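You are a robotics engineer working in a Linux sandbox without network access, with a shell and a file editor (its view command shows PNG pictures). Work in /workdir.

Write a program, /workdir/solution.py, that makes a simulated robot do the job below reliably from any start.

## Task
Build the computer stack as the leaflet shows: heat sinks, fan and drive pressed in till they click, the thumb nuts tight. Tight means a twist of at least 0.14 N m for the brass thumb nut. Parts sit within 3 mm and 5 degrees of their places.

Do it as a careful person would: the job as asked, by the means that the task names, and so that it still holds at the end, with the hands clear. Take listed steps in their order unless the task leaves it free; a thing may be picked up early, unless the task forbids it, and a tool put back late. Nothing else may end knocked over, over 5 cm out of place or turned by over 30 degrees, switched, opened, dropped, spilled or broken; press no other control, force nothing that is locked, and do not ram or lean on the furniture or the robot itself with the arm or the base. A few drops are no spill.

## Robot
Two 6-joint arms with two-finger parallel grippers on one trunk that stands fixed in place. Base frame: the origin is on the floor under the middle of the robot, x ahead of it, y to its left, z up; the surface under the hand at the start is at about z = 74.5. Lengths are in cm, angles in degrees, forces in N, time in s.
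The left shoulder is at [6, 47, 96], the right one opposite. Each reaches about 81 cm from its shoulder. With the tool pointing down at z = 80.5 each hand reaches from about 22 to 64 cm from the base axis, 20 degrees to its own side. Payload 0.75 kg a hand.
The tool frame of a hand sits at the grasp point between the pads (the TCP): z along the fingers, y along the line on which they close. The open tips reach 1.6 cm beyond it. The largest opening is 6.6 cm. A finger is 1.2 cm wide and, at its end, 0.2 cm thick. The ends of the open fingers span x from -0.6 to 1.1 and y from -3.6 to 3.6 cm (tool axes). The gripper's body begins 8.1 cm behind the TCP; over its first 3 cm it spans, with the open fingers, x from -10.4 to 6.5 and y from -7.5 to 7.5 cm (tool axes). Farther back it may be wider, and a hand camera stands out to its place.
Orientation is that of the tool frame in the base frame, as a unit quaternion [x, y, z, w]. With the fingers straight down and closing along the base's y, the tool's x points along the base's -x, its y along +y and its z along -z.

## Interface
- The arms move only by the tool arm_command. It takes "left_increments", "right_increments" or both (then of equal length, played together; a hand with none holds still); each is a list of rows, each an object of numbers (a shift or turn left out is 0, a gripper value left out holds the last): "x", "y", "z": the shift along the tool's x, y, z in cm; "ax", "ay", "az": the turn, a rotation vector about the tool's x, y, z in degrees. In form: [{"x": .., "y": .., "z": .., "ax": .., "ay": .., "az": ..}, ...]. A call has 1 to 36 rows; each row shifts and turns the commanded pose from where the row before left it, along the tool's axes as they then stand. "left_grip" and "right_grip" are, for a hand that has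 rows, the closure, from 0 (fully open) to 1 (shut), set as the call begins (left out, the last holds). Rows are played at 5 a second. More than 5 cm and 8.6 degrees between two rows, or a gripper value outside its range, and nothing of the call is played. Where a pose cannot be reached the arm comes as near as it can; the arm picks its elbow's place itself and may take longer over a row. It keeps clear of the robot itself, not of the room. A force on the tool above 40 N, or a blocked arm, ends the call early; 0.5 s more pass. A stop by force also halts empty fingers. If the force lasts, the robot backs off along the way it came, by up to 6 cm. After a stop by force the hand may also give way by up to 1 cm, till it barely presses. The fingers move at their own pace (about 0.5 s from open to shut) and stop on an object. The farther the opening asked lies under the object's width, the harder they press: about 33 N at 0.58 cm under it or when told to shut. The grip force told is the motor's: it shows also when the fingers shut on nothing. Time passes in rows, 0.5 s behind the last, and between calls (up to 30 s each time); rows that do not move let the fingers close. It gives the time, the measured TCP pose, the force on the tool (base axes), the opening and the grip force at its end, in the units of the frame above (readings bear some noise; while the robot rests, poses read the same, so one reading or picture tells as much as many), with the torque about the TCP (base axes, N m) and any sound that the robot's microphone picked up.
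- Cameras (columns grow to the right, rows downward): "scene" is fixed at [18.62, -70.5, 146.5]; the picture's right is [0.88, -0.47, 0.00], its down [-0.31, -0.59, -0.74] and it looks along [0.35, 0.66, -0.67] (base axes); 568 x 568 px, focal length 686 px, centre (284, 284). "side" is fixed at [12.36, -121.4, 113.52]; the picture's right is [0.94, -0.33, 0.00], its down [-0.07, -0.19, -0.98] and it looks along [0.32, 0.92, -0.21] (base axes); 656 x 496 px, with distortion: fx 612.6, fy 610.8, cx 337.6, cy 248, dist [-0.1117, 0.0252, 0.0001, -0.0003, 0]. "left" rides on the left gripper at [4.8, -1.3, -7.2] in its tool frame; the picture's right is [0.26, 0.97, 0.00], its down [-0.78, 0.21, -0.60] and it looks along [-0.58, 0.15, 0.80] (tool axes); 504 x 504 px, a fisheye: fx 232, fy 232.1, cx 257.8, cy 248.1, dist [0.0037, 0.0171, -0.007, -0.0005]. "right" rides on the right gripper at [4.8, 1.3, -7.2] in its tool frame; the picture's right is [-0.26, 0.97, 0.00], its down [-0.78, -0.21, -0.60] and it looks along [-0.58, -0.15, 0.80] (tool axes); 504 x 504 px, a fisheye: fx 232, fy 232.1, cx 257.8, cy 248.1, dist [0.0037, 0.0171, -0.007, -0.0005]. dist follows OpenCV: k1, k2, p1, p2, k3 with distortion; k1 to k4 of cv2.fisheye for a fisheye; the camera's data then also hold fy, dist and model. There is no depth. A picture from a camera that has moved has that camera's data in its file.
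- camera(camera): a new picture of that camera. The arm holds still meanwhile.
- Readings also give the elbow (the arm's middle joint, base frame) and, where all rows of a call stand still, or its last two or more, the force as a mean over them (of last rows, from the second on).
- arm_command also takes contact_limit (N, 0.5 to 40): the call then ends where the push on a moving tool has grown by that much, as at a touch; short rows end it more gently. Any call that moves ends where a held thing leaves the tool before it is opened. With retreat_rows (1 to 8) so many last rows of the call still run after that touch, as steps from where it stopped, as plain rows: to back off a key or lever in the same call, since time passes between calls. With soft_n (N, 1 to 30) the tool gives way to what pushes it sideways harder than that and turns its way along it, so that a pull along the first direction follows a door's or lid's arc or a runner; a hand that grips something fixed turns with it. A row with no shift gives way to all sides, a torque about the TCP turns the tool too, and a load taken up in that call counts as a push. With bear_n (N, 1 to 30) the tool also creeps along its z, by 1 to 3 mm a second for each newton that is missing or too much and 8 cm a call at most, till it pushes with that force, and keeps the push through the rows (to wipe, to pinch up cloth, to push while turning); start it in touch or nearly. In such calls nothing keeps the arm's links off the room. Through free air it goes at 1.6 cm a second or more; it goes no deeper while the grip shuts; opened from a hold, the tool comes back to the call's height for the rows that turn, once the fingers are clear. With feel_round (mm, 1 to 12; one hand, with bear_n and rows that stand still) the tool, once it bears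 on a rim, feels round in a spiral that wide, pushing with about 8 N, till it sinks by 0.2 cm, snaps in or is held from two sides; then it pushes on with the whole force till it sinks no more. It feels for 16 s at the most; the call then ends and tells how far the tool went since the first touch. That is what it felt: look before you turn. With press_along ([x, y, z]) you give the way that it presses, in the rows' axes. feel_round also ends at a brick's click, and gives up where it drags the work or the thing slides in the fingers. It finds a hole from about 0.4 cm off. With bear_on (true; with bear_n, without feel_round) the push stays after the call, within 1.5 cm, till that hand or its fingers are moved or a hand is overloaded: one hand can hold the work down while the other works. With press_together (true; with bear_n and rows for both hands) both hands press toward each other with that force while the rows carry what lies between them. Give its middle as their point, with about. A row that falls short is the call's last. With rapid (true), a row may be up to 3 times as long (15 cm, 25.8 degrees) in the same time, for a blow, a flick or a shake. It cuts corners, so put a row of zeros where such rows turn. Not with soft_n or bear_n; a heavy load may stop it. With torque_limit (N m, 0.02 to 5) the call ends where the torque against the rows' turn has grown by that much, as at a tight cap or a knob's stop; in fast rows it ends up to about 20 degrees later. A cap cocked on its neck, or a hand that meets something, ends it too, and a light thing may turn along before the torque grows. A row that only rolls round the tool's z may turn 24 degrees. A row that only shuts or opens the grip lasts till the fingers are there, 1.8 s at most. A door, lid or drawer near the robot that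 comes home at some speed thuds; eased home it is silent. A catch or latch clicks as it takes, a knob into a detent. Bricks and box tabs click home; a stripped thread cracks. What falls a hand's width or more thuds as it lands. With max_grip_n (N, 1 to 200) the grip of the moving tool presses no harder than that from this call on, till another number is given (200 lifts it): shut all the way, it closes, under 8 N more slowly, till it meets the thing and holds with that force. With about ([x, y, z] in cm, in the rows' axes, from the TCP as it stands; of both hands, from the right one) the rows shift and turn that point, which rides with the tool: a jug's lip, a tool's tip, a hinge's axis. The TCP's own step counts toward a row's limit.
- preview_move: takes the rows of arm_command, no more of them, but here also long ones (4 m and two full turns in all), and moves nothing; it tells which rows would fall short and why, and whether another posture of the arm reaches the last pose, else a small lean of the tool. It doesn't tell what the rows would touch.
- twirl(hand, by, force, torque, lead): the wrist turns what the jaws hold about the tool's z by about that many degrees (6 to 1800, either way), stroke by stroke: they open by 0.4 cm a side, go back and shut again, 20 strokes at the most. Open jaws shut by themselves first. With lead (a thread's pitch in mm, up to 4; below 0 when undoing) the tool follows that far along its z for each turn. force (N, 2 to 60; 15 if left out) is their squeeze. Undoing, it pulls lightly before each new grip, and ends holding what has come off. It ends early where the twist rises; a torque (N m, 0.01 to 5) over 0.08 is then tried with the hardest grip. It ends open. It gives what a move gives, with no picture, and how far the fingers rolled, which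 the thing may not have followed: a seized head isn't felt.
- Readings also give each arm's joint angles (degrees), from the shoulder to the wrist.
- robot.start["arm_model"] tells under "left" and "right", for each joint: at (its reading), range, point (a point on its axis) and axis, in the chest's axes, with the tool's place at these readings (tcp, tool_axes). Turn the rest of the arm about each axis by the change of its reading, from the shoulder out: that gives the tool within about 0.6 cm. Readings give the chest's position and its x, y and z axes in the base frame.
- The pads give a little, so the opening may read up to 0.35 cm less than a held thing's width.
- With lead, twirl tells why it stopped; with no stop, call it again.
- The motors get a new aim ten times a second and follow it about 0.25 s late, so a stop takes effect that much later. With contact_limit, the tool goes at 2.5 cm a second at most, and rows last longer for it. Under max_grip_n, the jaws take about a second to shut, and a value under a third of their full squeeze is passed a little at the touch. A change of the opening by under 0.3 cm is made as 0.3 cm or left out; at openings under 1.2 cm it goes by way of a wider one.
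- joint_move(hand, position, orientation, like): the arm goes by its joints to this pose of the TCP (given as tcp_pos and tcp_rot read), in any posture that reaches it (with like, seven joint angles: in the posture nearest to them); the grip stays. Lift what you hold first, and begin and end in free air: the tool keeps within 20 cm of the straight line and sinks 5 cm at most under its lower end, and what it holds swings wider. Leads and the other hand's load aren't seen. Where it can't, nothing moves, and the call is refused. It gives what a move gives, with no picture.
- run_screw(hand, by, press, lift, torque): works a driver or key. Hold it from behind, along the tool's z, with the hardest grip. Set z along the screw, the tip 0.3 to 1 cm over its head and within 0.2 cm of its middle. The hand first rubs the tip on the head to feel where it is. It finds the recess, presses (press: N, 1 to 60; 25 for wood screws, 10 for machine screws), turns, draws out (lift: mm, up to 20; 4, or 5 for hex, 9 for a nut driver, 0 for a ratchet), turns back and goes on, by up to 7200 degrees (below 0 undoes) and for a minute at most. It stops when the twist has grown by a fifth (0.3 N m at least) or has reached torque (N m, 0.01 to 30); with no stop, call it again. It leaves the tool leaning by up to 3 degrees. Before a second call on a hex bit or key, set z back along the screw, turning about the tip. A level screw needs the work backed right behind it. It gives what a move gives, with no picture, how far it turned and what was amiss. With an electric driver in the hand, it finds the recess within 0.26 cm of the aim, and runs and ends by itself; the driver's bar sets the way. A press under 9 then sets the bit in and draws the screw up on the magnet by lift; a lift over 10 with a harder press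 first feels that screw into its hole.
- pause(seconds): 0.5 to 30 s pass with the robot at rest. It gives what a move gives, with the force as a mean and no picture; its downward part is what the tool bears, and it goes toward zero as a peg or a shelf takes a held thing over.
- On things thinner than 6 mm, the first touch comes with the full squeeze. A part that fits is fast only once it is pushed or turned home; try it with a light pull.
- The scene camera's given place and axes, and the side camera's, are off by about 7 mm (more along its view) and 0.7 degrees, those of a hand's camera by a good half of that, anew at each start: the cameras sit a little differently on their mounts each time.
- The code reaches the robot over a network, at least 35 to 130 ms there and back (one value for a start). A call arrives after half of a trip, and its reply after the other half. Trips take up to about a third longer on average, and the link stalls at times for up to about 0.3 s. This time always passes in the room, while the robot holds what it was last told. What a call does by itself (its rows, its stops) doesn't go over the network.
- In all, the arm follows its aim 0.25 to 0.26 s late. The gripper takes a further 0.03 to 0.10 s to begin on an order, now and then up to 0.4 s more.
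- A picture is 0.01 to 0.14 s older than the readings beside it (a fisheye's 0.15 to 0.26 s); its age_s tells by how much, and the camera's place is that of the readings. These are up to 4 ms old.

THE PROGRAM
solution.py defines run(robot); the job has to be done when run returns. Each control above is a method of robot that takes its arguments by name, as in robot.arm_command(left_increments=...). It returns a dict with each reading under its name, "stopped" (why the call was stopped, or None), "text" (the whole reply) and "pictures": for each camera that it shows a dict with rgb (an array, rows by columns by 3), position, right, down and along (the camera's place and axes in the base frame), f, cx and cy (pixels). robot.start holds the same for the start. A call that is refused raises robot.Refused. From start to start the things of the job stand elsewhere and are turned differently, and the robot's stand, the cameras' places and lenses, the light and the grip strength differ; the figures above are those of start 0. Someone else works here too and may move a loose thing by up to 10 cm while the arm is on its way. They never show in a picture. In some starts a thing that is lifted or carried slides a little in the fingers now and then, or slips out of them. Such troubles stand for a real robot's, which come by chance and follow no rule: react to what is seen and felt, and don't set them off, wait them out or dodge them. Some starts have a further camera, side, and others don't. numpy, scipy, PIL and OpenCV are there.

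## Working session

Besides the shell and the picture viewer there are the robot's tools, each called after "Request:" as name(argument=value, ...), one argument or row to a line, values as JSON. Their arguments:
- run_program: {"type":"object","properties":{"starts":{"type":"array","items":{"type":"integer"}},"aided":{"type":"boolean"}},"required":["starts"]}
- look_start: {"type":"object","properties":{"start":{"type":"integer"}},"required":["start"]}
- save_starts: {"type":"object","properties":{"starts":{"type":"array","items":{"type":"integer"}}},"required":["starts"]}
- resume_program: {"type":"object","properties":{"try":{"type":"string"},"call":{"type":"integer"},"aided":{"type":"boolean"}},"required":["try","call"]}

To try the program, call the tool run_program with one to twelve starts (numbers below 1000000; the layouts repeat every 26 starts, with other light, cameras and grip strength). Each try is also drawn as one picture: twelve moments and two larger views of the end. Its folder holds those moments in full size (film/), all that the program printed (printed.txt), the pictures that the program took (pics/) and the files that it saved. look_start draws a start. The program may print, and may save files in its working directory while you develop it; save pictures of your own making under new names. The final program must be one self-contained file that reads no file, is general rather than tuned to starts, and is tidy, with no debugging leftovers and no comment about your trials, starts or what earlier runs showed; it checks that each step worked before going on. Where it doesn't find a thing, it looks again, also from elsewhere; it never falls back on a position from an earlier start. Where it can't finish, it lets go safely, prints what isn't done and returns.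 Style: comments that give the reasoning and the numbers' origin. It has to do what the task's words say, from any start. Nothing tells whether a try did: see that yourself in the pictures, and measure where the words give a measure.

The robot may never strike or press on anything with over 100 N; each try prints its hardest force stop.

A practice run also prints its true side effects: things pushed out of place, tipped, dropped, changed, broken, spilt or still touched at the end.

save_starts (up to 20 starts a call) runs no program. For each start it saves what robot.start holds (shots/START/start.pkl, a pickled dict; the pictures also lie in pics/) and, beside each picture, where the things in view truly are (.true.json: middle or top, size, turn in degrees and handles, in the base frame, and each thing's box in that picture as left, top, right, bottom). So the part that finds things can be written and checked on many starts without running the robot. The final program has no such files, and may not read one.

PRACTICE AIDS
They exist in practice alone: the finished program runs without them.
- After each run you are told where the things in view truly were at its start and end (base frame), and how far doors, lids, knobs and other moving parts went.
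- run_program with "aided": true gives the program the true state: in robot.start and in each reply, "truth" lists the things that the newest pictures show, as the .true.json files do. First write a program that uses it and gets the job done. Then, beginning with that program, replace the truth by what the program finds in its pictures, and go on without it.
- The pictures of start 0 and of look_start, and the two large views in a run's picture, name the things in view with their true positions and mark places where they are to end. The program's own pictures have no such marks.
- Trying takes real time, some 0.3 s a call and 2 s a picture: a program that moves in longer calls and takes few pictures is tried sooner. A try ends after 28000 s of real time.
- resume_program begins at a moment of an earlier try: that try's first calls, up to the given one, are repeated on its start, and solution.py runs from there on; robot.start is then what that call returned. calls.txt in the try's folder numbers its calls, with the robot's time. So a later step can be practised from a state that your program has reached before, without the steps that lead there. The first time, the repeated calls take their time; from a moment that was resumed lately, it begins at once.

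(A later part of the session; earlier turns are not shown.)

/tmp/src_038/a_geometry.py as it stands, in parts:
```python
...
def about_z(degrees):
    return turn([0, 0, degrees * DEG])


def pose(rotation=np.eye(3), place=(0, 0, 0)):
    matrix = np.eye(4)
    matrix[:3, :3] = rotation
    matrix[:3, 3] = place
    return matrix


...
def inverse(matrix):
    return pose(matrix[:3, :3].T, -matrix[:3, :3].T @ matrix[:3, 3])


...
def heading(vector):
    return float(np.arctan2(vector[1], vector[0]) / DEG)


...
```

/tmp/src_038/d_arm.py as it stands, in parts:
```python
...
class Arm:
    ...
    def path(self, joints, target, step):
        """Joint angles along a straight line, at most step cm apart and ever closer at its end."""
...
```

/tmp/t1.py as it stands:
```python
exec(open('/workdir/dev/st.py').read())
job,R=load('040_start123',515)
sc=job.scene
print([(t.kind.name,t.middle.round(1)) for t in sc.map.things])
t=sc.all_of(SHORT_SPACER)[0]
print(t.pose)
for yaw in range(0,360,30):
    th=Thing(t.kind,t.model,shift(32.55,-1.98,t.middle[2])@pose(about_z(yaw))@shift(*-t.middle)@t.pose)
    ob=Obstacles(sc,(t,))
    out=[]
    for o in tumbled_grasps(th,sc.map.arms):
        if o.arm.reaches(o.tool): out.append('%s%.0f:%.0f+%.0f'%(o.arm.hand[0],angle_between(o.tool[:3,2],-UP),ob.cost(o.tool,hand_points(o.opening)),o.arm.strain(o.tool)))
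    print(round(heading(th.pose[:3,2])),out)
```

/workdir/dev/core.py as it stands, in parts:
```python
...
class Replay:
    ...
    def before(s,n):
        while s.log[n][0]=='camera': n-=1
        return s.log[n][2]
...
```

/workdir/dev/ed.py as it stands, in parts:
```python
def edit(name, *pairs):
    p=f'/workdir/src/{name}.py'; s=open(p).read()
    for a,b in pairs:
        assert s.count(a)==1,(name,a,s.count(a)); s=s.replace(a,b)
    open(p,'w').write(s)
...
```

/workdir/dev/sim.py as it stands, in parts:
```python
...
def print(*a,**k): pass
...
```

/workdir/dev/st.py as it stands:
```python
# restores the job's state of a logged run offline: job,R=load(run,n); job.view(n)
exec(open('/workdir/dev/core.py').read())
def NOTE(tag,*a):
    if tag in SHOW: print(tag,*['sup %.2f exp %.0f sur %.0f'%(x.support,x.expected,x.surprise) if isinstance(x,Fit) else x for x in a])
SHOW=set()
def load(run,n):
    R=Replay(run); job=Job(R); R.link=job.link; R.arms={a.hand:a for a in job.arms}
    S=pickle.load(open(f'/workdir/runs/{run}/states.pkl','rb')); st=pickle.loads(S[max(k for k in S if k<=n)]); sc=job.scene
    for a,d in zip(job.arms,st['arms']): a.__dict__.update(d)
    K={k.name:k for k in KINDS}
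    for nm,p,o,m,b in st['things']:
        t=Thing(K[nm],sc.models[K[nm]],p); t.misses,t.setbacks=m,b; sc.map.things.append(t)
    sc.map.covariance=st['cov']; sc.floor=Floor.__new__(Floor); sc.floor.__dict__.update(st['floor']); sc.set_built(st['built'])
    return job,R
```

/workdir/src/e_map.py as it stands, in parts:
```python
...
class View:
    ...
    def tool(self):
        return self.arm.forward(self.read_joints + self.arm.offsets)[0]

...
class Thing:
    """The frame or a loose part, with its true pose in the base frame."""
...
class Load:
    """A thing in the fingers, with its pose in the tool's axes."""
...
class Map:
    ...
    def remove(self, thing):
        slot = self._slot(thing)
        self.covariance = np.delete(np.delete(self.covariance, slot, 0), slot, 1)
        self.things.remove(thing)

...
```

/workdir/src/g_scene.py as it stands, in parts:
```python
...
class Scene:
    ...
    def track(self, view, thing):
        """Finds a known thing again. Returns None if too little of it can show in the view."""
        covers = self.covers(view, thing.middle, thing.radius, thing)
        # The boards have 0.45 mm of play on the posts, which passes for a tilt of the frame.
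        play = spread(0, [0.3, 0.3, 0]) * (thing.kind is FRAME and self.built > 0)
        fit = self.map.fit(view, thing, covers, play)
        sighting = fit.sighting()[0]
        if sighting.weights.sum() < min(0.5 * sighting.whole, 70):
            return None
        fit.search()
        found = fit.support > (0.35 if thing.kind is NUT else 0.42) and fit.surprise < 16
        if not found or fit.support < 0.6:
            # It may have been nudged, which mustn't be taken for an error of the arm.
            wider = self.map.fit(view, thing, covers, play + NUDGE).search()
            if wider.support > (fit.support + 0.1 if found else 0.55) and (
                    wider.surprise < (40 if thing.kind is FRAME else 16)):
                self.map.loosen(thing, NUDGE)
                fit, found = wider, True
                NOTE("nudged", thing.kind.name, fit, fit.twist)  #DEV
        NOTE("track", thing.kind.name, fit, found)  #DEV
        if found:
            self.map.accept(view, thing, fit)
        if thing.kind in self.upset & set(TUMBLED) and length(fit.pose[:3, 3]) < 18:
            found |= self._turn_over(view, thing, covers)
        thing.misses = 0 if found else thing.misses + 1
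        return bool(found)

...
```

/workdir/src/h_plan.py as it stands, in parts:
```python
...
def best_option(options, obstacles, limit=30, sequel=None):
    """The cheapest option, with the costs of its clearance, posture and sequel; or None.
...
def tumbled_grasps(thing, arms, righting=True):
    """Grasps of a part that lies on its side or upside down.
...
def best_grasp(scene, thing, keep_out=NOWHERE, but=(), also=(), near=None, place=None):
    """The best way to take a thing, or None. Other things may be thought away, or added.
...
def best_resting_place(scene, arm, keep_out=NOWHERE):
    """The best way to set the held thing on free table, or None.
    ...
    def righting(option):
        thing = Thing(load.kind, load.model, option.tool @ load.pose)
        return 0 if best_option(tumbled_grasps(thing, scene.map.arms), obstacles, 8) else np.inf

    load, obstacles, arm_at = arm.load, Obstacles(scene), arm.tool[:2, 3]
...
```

```bash
cd /workdir && cat src/c_models.py
```

```text
# ---------------------------------------------------------------------------
# The parts. Sizes are in cm, measured by fitting these models to close-ups.
# Each part's origin lies in the middle of its underside. The frame's x runs to
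# the right in the leaflet, with the orange stripe in front (at -y).
# ---------------------------------------------------------------------------

PLATE_TOP = 1.13
POST_TOP = 7.42
POSTS = [(-5.6, -2.2), (5.6, -2.2), (-5.6, 2.2), (5.6, 2.2)]
STUDS = [(-3.8, -2.3), (2.0, -2.3), (-3.8, 2.3), (2.0, 2.3)]
BOARD = 0.16                      # thickness of the two circuit boards
MAIN_LEVEL = PLATE_TOP + 0.55     # undersides above the table, once built
ADDON_LEVEL = PLATE_TOP + 3.0
PANEL_LEVEL = ADDON_LEVEL + BOARD + 2.2


def frame_model():
    model = Model()
    model.rectangle(0, 0, PLATE_TOP, 7.5, 4.2, BRIGHT, corner=0.6)
    model.block(0, 0, 0, PLATE_TOP, 7.5, 4.2)
    model.rectangle(0, -3.645, PLATE_TOP, 6.58, 0.335, WARM)
    for x, y in POSTS:
        model.rod(x, y, PLATE_TOP + 0.3, POST_TOP - 0.5, 0.275, DARK, count=14)
        model.drum(x, y, PLATE_TOP, POST_TOP - 0.4, 0.275)
        model.circle(x, y, POST_TOP, 0.19, EITHER, count=10)
    for x, y in STUDS:
        model.drum(x, y, PLATE_TOP, MAIN_LEVEL, 0.29)
        for z in (PLATE_TOP, MAIN_LEVEL - 0.05):
            model.circle(x, y, z, 0.29, WARM, count=12, weight=0.7)
    return model


def add_socket(model, x, y, height, half_x, half_y):
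    """A white rim, 0.225 thick, on a board."""
    model.rectangle(x, y, BOARD + height, half_x, half_y, BRIGHT)
    model.rectangle(x, y, BOARD + height, half_x - 0.225, half_y - 0.225, DARK, weight=0.4)
    for side in (-1, 1):
        model.block(x + side * (half_x - 0.11), y, BOARD, BOARD + height, 0.11, half_y)
        model.block(x, y + side * (half_y - 0.11), BOARD, BOARD + height, half_x, 0.11)


def main_model():
    model = Model()
    model.rectangle(0, 0, BOARD, 4.4, 2.9, DARK, corner=0.4)
    model.block(0, 0, 0, BOARD, 4.4, 2.9)
    for x, y in STUDS:
        model.circle(x, y, BOARD, 0.324, WARM + BRIGHT / 2, count=12)
    add_socket(model, -1.0, 1.0, 0.5, 1.55, 1.55)
    add_socket(model, 3.2, 0.2, 0.5, 0.95, 0.95)
    for x, half, height in ((-2.55, 0.8, 1.35), (-0.85, 0.7, 1.55), (0.75, 0.7, 1.55)):
        model.rectangle(x, -2.1, BOARD + height, half, 0.8, BRIGHT)
        model.block(x, -2.1, BOARD, BOARD + height, half, 0.8)
    return model


def addon_model():
    model = Model()
    model.rectangle(0, 0, BOARD, 6.4, 2.95, PURPLE, corner=0.4)
    model.block(0, 0, 0, BOARD, 6.4, 2.95)
    for x, y in POSTS:
        model.circle(x, y, BOARD, 0.496, YELLOW, count=14)
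        model.circle(x, y, BOARD, 0.32, DARK / 2 - YELLOW, count=12)
    model.circle(-2.3, 0, BOARD, 1.738, YELLOW, count=36)
    add_socket(model, -2.3, 0, 0.4, 2.25, 2.25)
    add_socket(model, 2.7, 0, 0.4, 1.35, 2.35)
    model.block(0.6, 0, BOARD, BOARD + 0.82, 0.25, 1.8)
    return model


def slots_model():
    """The panel's slots. Over the frame's plate, which is as white, they show better than it."""
    model = Model()
    for x, side in product(np.arange(-5, 6) * 0.7, (-1, 1)):
        edge = x + side * 0.133
        model.line((edge, -1.4, 0.3), (edge, 1.4, 0.3), (-side, 0, 0), DARK, 0.7, count=5)
        model.line((x - 0.03, side * 1.66, 0.3), (x + 0.03, side * 1.66, 0.3),
                   (0, -side, 0), DARK, count=1)
    return model


def panel_model():
    model = slots_model()
    model.rectangle(0, 0, 0.3, 6.4, 2.95, BRIGHT, corner=0.4)
    model.block(0, 0, 0, 0.3, 6.4, 2.95)
    for x, y in POSTS:
        model.circle(x, y, 0.3, 0.335, DARK, count=14)
    return model


def spacer_model(height, look):
    model = Model(step=0.17)
    model.tube(0.7, 0.32, height, look, (look, look))
    return model


def nut_model(underside=BRASS):
    """A knurled head on a narrow collar. Its top may glare white, and its bore be lit."""
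    head, model = Model(step=0.17), Model()
    head.tube(0.955, 0.305, 0.9, BRASS, (underside, EITHER), bore_weight=0.4)
    model.include(head, z=0.3)
    model.drum(0, 0, 0, 0.3, 0.55)
    return model


def finned_model(half_x, half_y, height, look, teeth, foot=0.0):
    """A block with pins or fins. The drive's stands on a black board, its foot."""
    body, model = Model(step=0.15), Model()
    body.box(half_x, half_y, height - foot, look, teeth=teeth)
    model.include(body, z=foot)
    model.solids[:, 2] = 0
    return model


def fan_model():
    model = Model()
    model.box(2.0, 2.0, 1.2, DARK, corner=0.25)
    model.circle(0, 0, 1.2, 0.68, BRIGHT, count=24)
    for x in (-1.6, 1.6):
        for y in (-1.6, 1.6):
            model.circle(x, y, 1.2, 0.14, DARK, count=6, weight=0.5)
    return model


def tumbled_model(kind):
    """A part's bare outline. Its sides and its underside may glare, or be of another colour."""
    if kind is NUT:
        model = nut_model(EITHER)
        model.circle(0, 0, 0, 0.55, EITHER, weight=0.5)
        model.circle(0, 0, 0, 0.305, DARK, count=14, weight=0.6)
    else:
        model = Model(step=0.15)
        model.box(*kind.size / (2, 2, 1), EITHER, corner=0.25 * (kind is FAN))
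    return model


def probes(kind):
    """Rows of points on a part's faces, with the face's normal and whether the row is patterned.

    Rows across pins or fins are, and so is one that hops between the fan's frame and its
    label, or between the drive's body and its foot. Every second point lies about half
    a pin's pitch farther on.
    """
    half, axes = kind.size / 2, np.eye(3)
    run, hop = np.linspace(-0.8, 0.8, 17)[:, None], (np.arange(17) // 2 % 2)[:, None]
    if kind is FAN:
        for x, y, side in product((-1, 1), repeat=3):
            row = np.where(hop, (1.2 * x, 1.8 * y, 0), (0.3 * x, 0.3 * y, 0))
            yield row + (1 + side) * half * UP, side * UP, side > 0
    elif kind is not NUT:
        rising = (0.09 + 0.5 * hop if kind is DRIVE else 1.3 * half[2] + 0.45 * run) * UP
        for along, side, share in product((0, 1), (-1, 1), (0.25, 0.6, 0.85)):
            row, normal = run * axes[along] * min(half[along], 1), side * axes[1 - along]
            toothed = kind is not DRIVE or along == 0
            yield row + (share * normal + 2 * UP) * half, UP, toothed
            yield row + share * normal * half, -UP, False
            yield row + (normal + (1 + share) * UP) * half, normal, toothed
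            yield rising + (normal + side * share * axes[along]) * half, normal, kind is DRIVE


# The fingers are V-shaped blades. Their ends are 1 cm wide, and the middle of
# an end lies a little toward the camera from the tool's axis.
TIP = 1.64
PAD_X = 0.36
FULL_OPENING = 6.6


def finger_model(opening):
    """The three edges of each finger that its camera sees against the room."""
    model = Model()
    for side in (-1, 1):
        inner = side * opening / 2
        model.line((0.76, inner, TIP), (-0.04, inner, TIP), (0, side, -1), DARK, 2, count=8)
        model.line((-0.12, inner, TIP), (-2.546, inner + side * 0.672, -5), (1, 0, 0), DARK,
                   count=40)
        model.line((0.845, inner + side * 0.234, TIP), (1.575, inner + side * 1.796, -2),
                   (-1, 0, 0), DARK, count=25)
    return model


def finger_hulls(opening):
    """Corners of convex pieces, in the tool's axes, that cover the fingers."""
    blade = [(0.85, 0, TIP), (0.85, 0.24, TIP), (-0.12, 0, TIP), (-0.12, 0.24, TIP),
             (-2.8, 0.7, -5.7), (-2.8, 2.6, -5.7), (1.95, 0.55, -3.8), (1.95, 2.6, -3.8)]
    knuckle = [(x, y, z) for x, z in ((1.7, -3.7), (2.7, -4.2), (3.1, -5.2), (2.7, -8.5),
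                                      (-2.5, -8.5), (-2.5, -5.5)) for y in (0.6, 3.0)]
    return [(np.array(piece) + (0, opening / 2, 0)) * (1, side, 1)
            for piece in (blade, knuckle) for side in (-1, 1)]


class Kind:
    """A sort of thing: its model, its size, how many there are and how it repeats.

    period is the turn in degrees after which it looks the same (0 if round).
    colour names its class of pixels, and hues the range its blob's hue lies in.
    """

    def __init__(self, name, model, size, count, period, colour=None, hues=(-180, 180)):
        self.name, self.model, self.size = name, model, np.array(size, float)
        self.count, self.period, self.colour, self.hues = count, period, colour, hues

    def height(self, up):
        """How high it is with one of its own axes pointing up."""
        return np.abs(up) @ self.size

    def placed(self, rotation, middle):
        return pose(rotation, middle) @ shift(z=-self.size[2] / 2)

    def turned(self, rotation):
        """A turn about its middle, in its own axes."""
        return self.placed(rotation, self.size[2] / 2 * UP)


FRAME = Kind("frame", frame_model(), (15, 8.4, POST_TOP), 1, 360, "warm", (12, 39))
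MAIN = Kind("main board", main_model(), (8.8, 5.8, 1.7), 1, 360, "dark")
ADDON = Kind("add-on board", addon_model(), (12.8, 5.9, 1.0), 1, 360, "purple")
PANEL = Kind("top panel", panel_model(), (12.8, 5.9, 0.3), 1, 180, "striped")
FAN = Kind("fan", fan_model(), (4, 4, 1.2), 1, 90, "dark")
DRIVE = Kind("drive", finned_model(1.1, 2.1, 1.2, RED, (5, 0), 0.18), (2.2, 4.2, 1.2), 1, 180,
             "red")
LARGE_SINK = Kind("large heat sink", finned_model(1.3, 1.3, 1.6, BLUE, (7, 7)), (2.6, 2.6, 1.6), 1,
                  90, "blue")
SMALL_SINK = Kind("small heat sink", finned_model(0.7, 0.7, 1.4, WARM, (4, 4)), (1.4, 1.4, 1.4), 1,
                  90, "warm", (10, 28))
LONG_SPACER = Kind("long spacer", spacer_model(3.0, DARK), (1.4, 1.4, 3.0), 4, 0, "dark")
SHORT_SPACER = Kind("short spacer", spacer_model(2.2, YELLOW), (1.4, 1.4, 2.2), 4, 0,
                    "warm", (38, 70))
NUT = Kind("thumb nut", nut_model(), (1.9, 1.9, 1.2), 4, 0, "warm", (28, 48))
BOARDS = (MAIN, ADDON, PANEL)
SPACERS = (LONG_SPACER, SHORT_SPACER)
SMALL_PARTS = (FAN, DRIVE, LARGE_SINK, SMALL_SINK, LONG_SPACER, SHORT_SPACER, NUT)
KINDS = (FRAME, ADDON, PANEL, MAIN) + SMALL_PARTS
SNAPPING = (LARGE_SINK, SMALL_SINK, FAN, DRIVE)
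TUMBLED = {kind: tumbled_model(kind) for kind in (*SNAPPING, NUT)}

# The leaflet's steps: the part, its place in the frame's axes, and the height at which its
# underside meets the pins, the socket's rim or the post that guides it there.
ON_MAIN, ON_ADDON = MAIN_LEVEL + BOARD, ADDON_LEVEL + BOARD
STEPS = ([(MAIN, (0, 0, MAIN_LEVEL), MAIN_LEVEL + 0.5),
          (LARGE_SINK, (-1.0, 1.0, ON_MAIN + 0.1), ON_MAIN + 0.5),
          (SMALL_SINK, (3.2, 0.2, ON_MAIN + 0.1), ON_MAIN + 0.5)]
         + [(LONG_SPACER, (x, y, PLATE_TOP), POST_TOP) for x, y in POSTS]
         + [(ADDON, (0, 0, ADDON_LEVEL), POST_TOP),
            (FAN, (-2.3, 0, ON_ADDON), ON_ADDON + 0.4),
            (DRIVE, (2.7, 0, ON_ADDON), ON_ADDON + 0.4)]
         + [(SHORT_SPACER, (x, y, ON_ADDON), POST_TOP) for x, y in POSTS]
         + [(PANEL, (0, 0, PANEL_LEVEL), POST_TOP)]
         + [(NUT, (x, y, PANEL_LEVEL + 0.3), POST_TOP) for x, y in POSTS])
```

```bash
cd /workdir && cp -r src /tmp/src_040 && cat dev/ed.py && python - <<'E'
exec(open('dev/ed.py').read())
edit('h_plan',('''        thing = Thing(load.kind, load.model, option.tool @ load.pose)
        return 0 if best_option(tumbled_grasps(thing, scene.map.arms), obstacles, 8) else np.inf
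''','''        # It may come to rest some degrees off, so the next grasp mustn't depend on that.
        where = option.tool @ load.pose
        things = (Thing(load.kind, load.model, pose(about_z(yaw) @ where[:3, :3], where[:3, 3]))
                  for yaw in (-10, 10))
        return 0 if all(best_option(tumbled_grasps(thing, scene.map.arms), obstacles, 8)
                        for thing in things) else np.inf
'''))
edit('g_scene',('''        found = fit.support > (0.35 if thing.kind is NUT else 0.42) and fit.surprise < 16
''','''        # Brass may glare, and the white panel hardly stands out from the frame's white plate.
        least = 0.35 if thing.kind in (NUT, FRAME) else 0.42
        found = fit.support > least and fit.surprise < 16
'''))
E
cat >> /tmp/t1.py <<'E'
import time
arm=job.arms[1]; job.link.readings=R.before(524)
g=best_grasp(sc,t); arm=g.arm; sc.map.remove(t); arm.load=Load(t,inverse(g.tool)@t.pose,g.width)
t0=time.time(); o=best_resting_place(sc,arm); w=o.tool@arm.load.pose; print(time.time()-t0,o.cost,w[:3,3],heading(w[:3,2]))
E
python /tmp/t1.py | tail -1; grep -h "slipped" runs/0[23][0-9]_*/notes.txt runs/040_*/notes.txt | wc -l; grep -v "move \|track\|load\|gap\|settle" runs/040_start116/notes.txt | grep -B3 -A3 "trouble" | cut -c1-150
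```

```text
def edit(name, *pairs):
    p=f'/workdir/src/{name}.py'; s=open(p).read()
    for a,b in pairs:
        assert s.count(a)==1,(name,a,s.count(a)); s=s.replace(a,b)
    open(p,'w').write(s)
def between(name,a,b,new):
    p=f'/workdir/src/{name}.py'; s=open(p).read(); i=s.index(a); j=s.index(b,i) if b else len(s)
    open(p,'w').write(s[:i]+new+s[j:])
0.45985913276672363 0.231894517084517 [32.5 -0.9 75.2] -90.00000000000001
83
275 t500 closed 5.78 5.90 [-0.04  0.04  0.03][-0.1 -0.1  0. ] True
277 t501 seat add-on board 0.35
278 t508 call arm_command stopped in row 25 (left hand): the held thing left the tool; the commanded pose is now the measured one stopped in row 25 (l
280 t510 trouble the add-on board slipped out of the fingers
282 t518 new add-on board sup 0.78 exp 445 sur 0 0.95 -79.69 [44.41 22.24 75.73]
282 t518 ring add-on board 0.76
282 t518 new top panel sup 0.24 exp 251 sur 11 0.27 31.50 [48.11 34.86 77.37]
--
486 t836 grasp left short spacer [55.34 11.71 75.62] 6.81 8.09
491 t843 closed 1.26 1.40 [ 0.01 -0.    0.01][0. 0. 0.] True
493 t845 seat short spacer 2.05
495 t853 trouble the short spacer has slid in the fingers
497 t858 rest left short spacer [32.5  7.  74.5] 0.06
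505 t871 grasp left short spacer [32.53  6.97 75.6 ] 0.00 0.02
509 t878 closed 1.26 1.40 [0.09 0.05 0.05][-0.   0.1  0. ] True
--
647 t1115 grasp right thumb nut [ 40.1  -11.78  75.1 ] 6.00 0.01
651 t1120 closed 1.76 1.90 [0.02 0.05 0.03][-0.  -0.  -0.1] True
654 t1124 call arm_command stopped in row 6 (right hand): the held thing left the tool; the commanded pose is now the measured one stopped in row 6 (r
656 t1127 trouble the thumb nut slipped out of the fingers
659 t1135 new thumb nut sup 0.67 exp 40 sur 0 0.92 37.46 [35.34 -1.1  74.37]
659 t1135 ring thumb nut 1.00
661 t1140 sides thumb nut [0.02, 0.04, 0.04, 0.02, 0.05, 0.03, 0.04, 0.03, 0.04, 0.03, 0.03, 0.03, 0.03, 0.04, 0.02, 0.03, 0.03, 0.03]
661 t1140 new thumb nut sup 0.65 exp 40 sur 3 0.94 38.05 [38.89  5.07 74.11]
661 t1140 ring thumb nut 1.00
661 t1140 trouble the thumb nut isn't where it was
663 t1146 sides thumb nut [0.54, 0.54, 0.54, 0.37, 0.33, 0.36, 0.34, 0.33, 0.29, 0.66, 0.66, 0.66, 0.41, 0.39, 0.31, 0.36, 0.41, 0.38]
663 t1146 flipped thumb nut [0. 0. 1.] [-0. -0. -1.]
666 t1161 grasp right thumb nut [38.8   5.22 75.09] 10.22 37.00
--
995 t1744 grasp left thumb nut [30.91 -1.97 75.1 ] 0.00 0.00
999 t1751 closed 1.74 1.90 [ 0.01 -0.    0.04][-0.2  0.  -0.1] True
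1001 t1752 seat thumb nut 0.91
1004 t1761 trouble the thumb nut has slid in the fingers
1006 t1764 rest left thumb nut [31.   8.5 74.5] 0.03
1015 t1777 sides thumb nut [0.67, 0.66, 0.67, 0.27, 0.29, 0.28, 0.27, 0.28, 0.29, 0.48, 0.48, 0.48, 0.21, 0.22, 0.31, 0.3, 0.32, 0.29]
1015 t1777 grasp left thumb nut [31.04  8.64 75.1 ] 0.00 0.00
```

```bash
cd /workdir && cat > /tmp/slips.py <<'E'
import glob,pickle,re,numpy as np,os
n=0;out=[]
for d in sorted(glob.glob('/workdir/runs/0[2-4][0-9]_*')):
    if not os.path.exists(d+'/notes.txt') or not os.path.exists(d+'/states.pkl'): continue
    L=open(d+'/notes.txt').read().split('\n')
    if any(' DROP ' in l for l in L) or not L[0].startswith(('0 ','1 ','2 ','3 ')): continue
    n+=1
    sl=[l for l in L if 'slipped out' in l]
    if not sl: continue
    try: log=pickle.load(open(d+'/log.pkl','rb')); S=pickle.load(open(d+'/states.pkl','rb'))
    except Exception as e: continue
    for l in sl:
        c=int(l.split()[0])
        k=[k for k in range(c-3,c+1) if log[k][2].get('stopped')]
        if not k: continue
        r=log[k[0]][2]; hand='left' if 'left hand' in r['stopped'] else 'right'
        st=pickle.loads(S[max(q for q in S if q<=c)]); f=[t[1] for t in st['things'] if t[0]=='frame']
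        p=np.array(r[hand+'_tcp_pos']); q=(np.linalg.inv(f[0])@np.r_[p,1])[:3] if f else None
        print(d[-12:],c,l.split('trouble the ')[1].split(' slipped')[0],hand,q.round(1),'OVER' if abs(q[0])<8 and abs(q[1])<5 else '')
print(n)
E
python /tmp/slips.py
```

```text
/021_start30 376 fan left [-1.6  6.2 10.8] 
/027_start58 617 top panel left [-1.   7.6  9.1] 
/033_start74 56 main board left [-20.4 -21.2   6.6] 
/034_start74 62 main board left [-19.6 -22.3   9.9] 
/034_start81 298 add-on board left [16.4  7.6  9.4] 
/034_start84 917 thumb nut right [15.7 -8.9  5.1] 
040_start116 280 add-on board left [  0.1 -10.4   9.9] 
040_start116 656 thumb nut right [-0.  15.8  6. ] 
040_start123 307 add-on board left [-20.5 -15.1   5.1] 
040_start123 398 drive left [-14.8  -4.    5.1] 
040_start126 306 fan left [ 0.2  1.2 10.8] OVER
78
```

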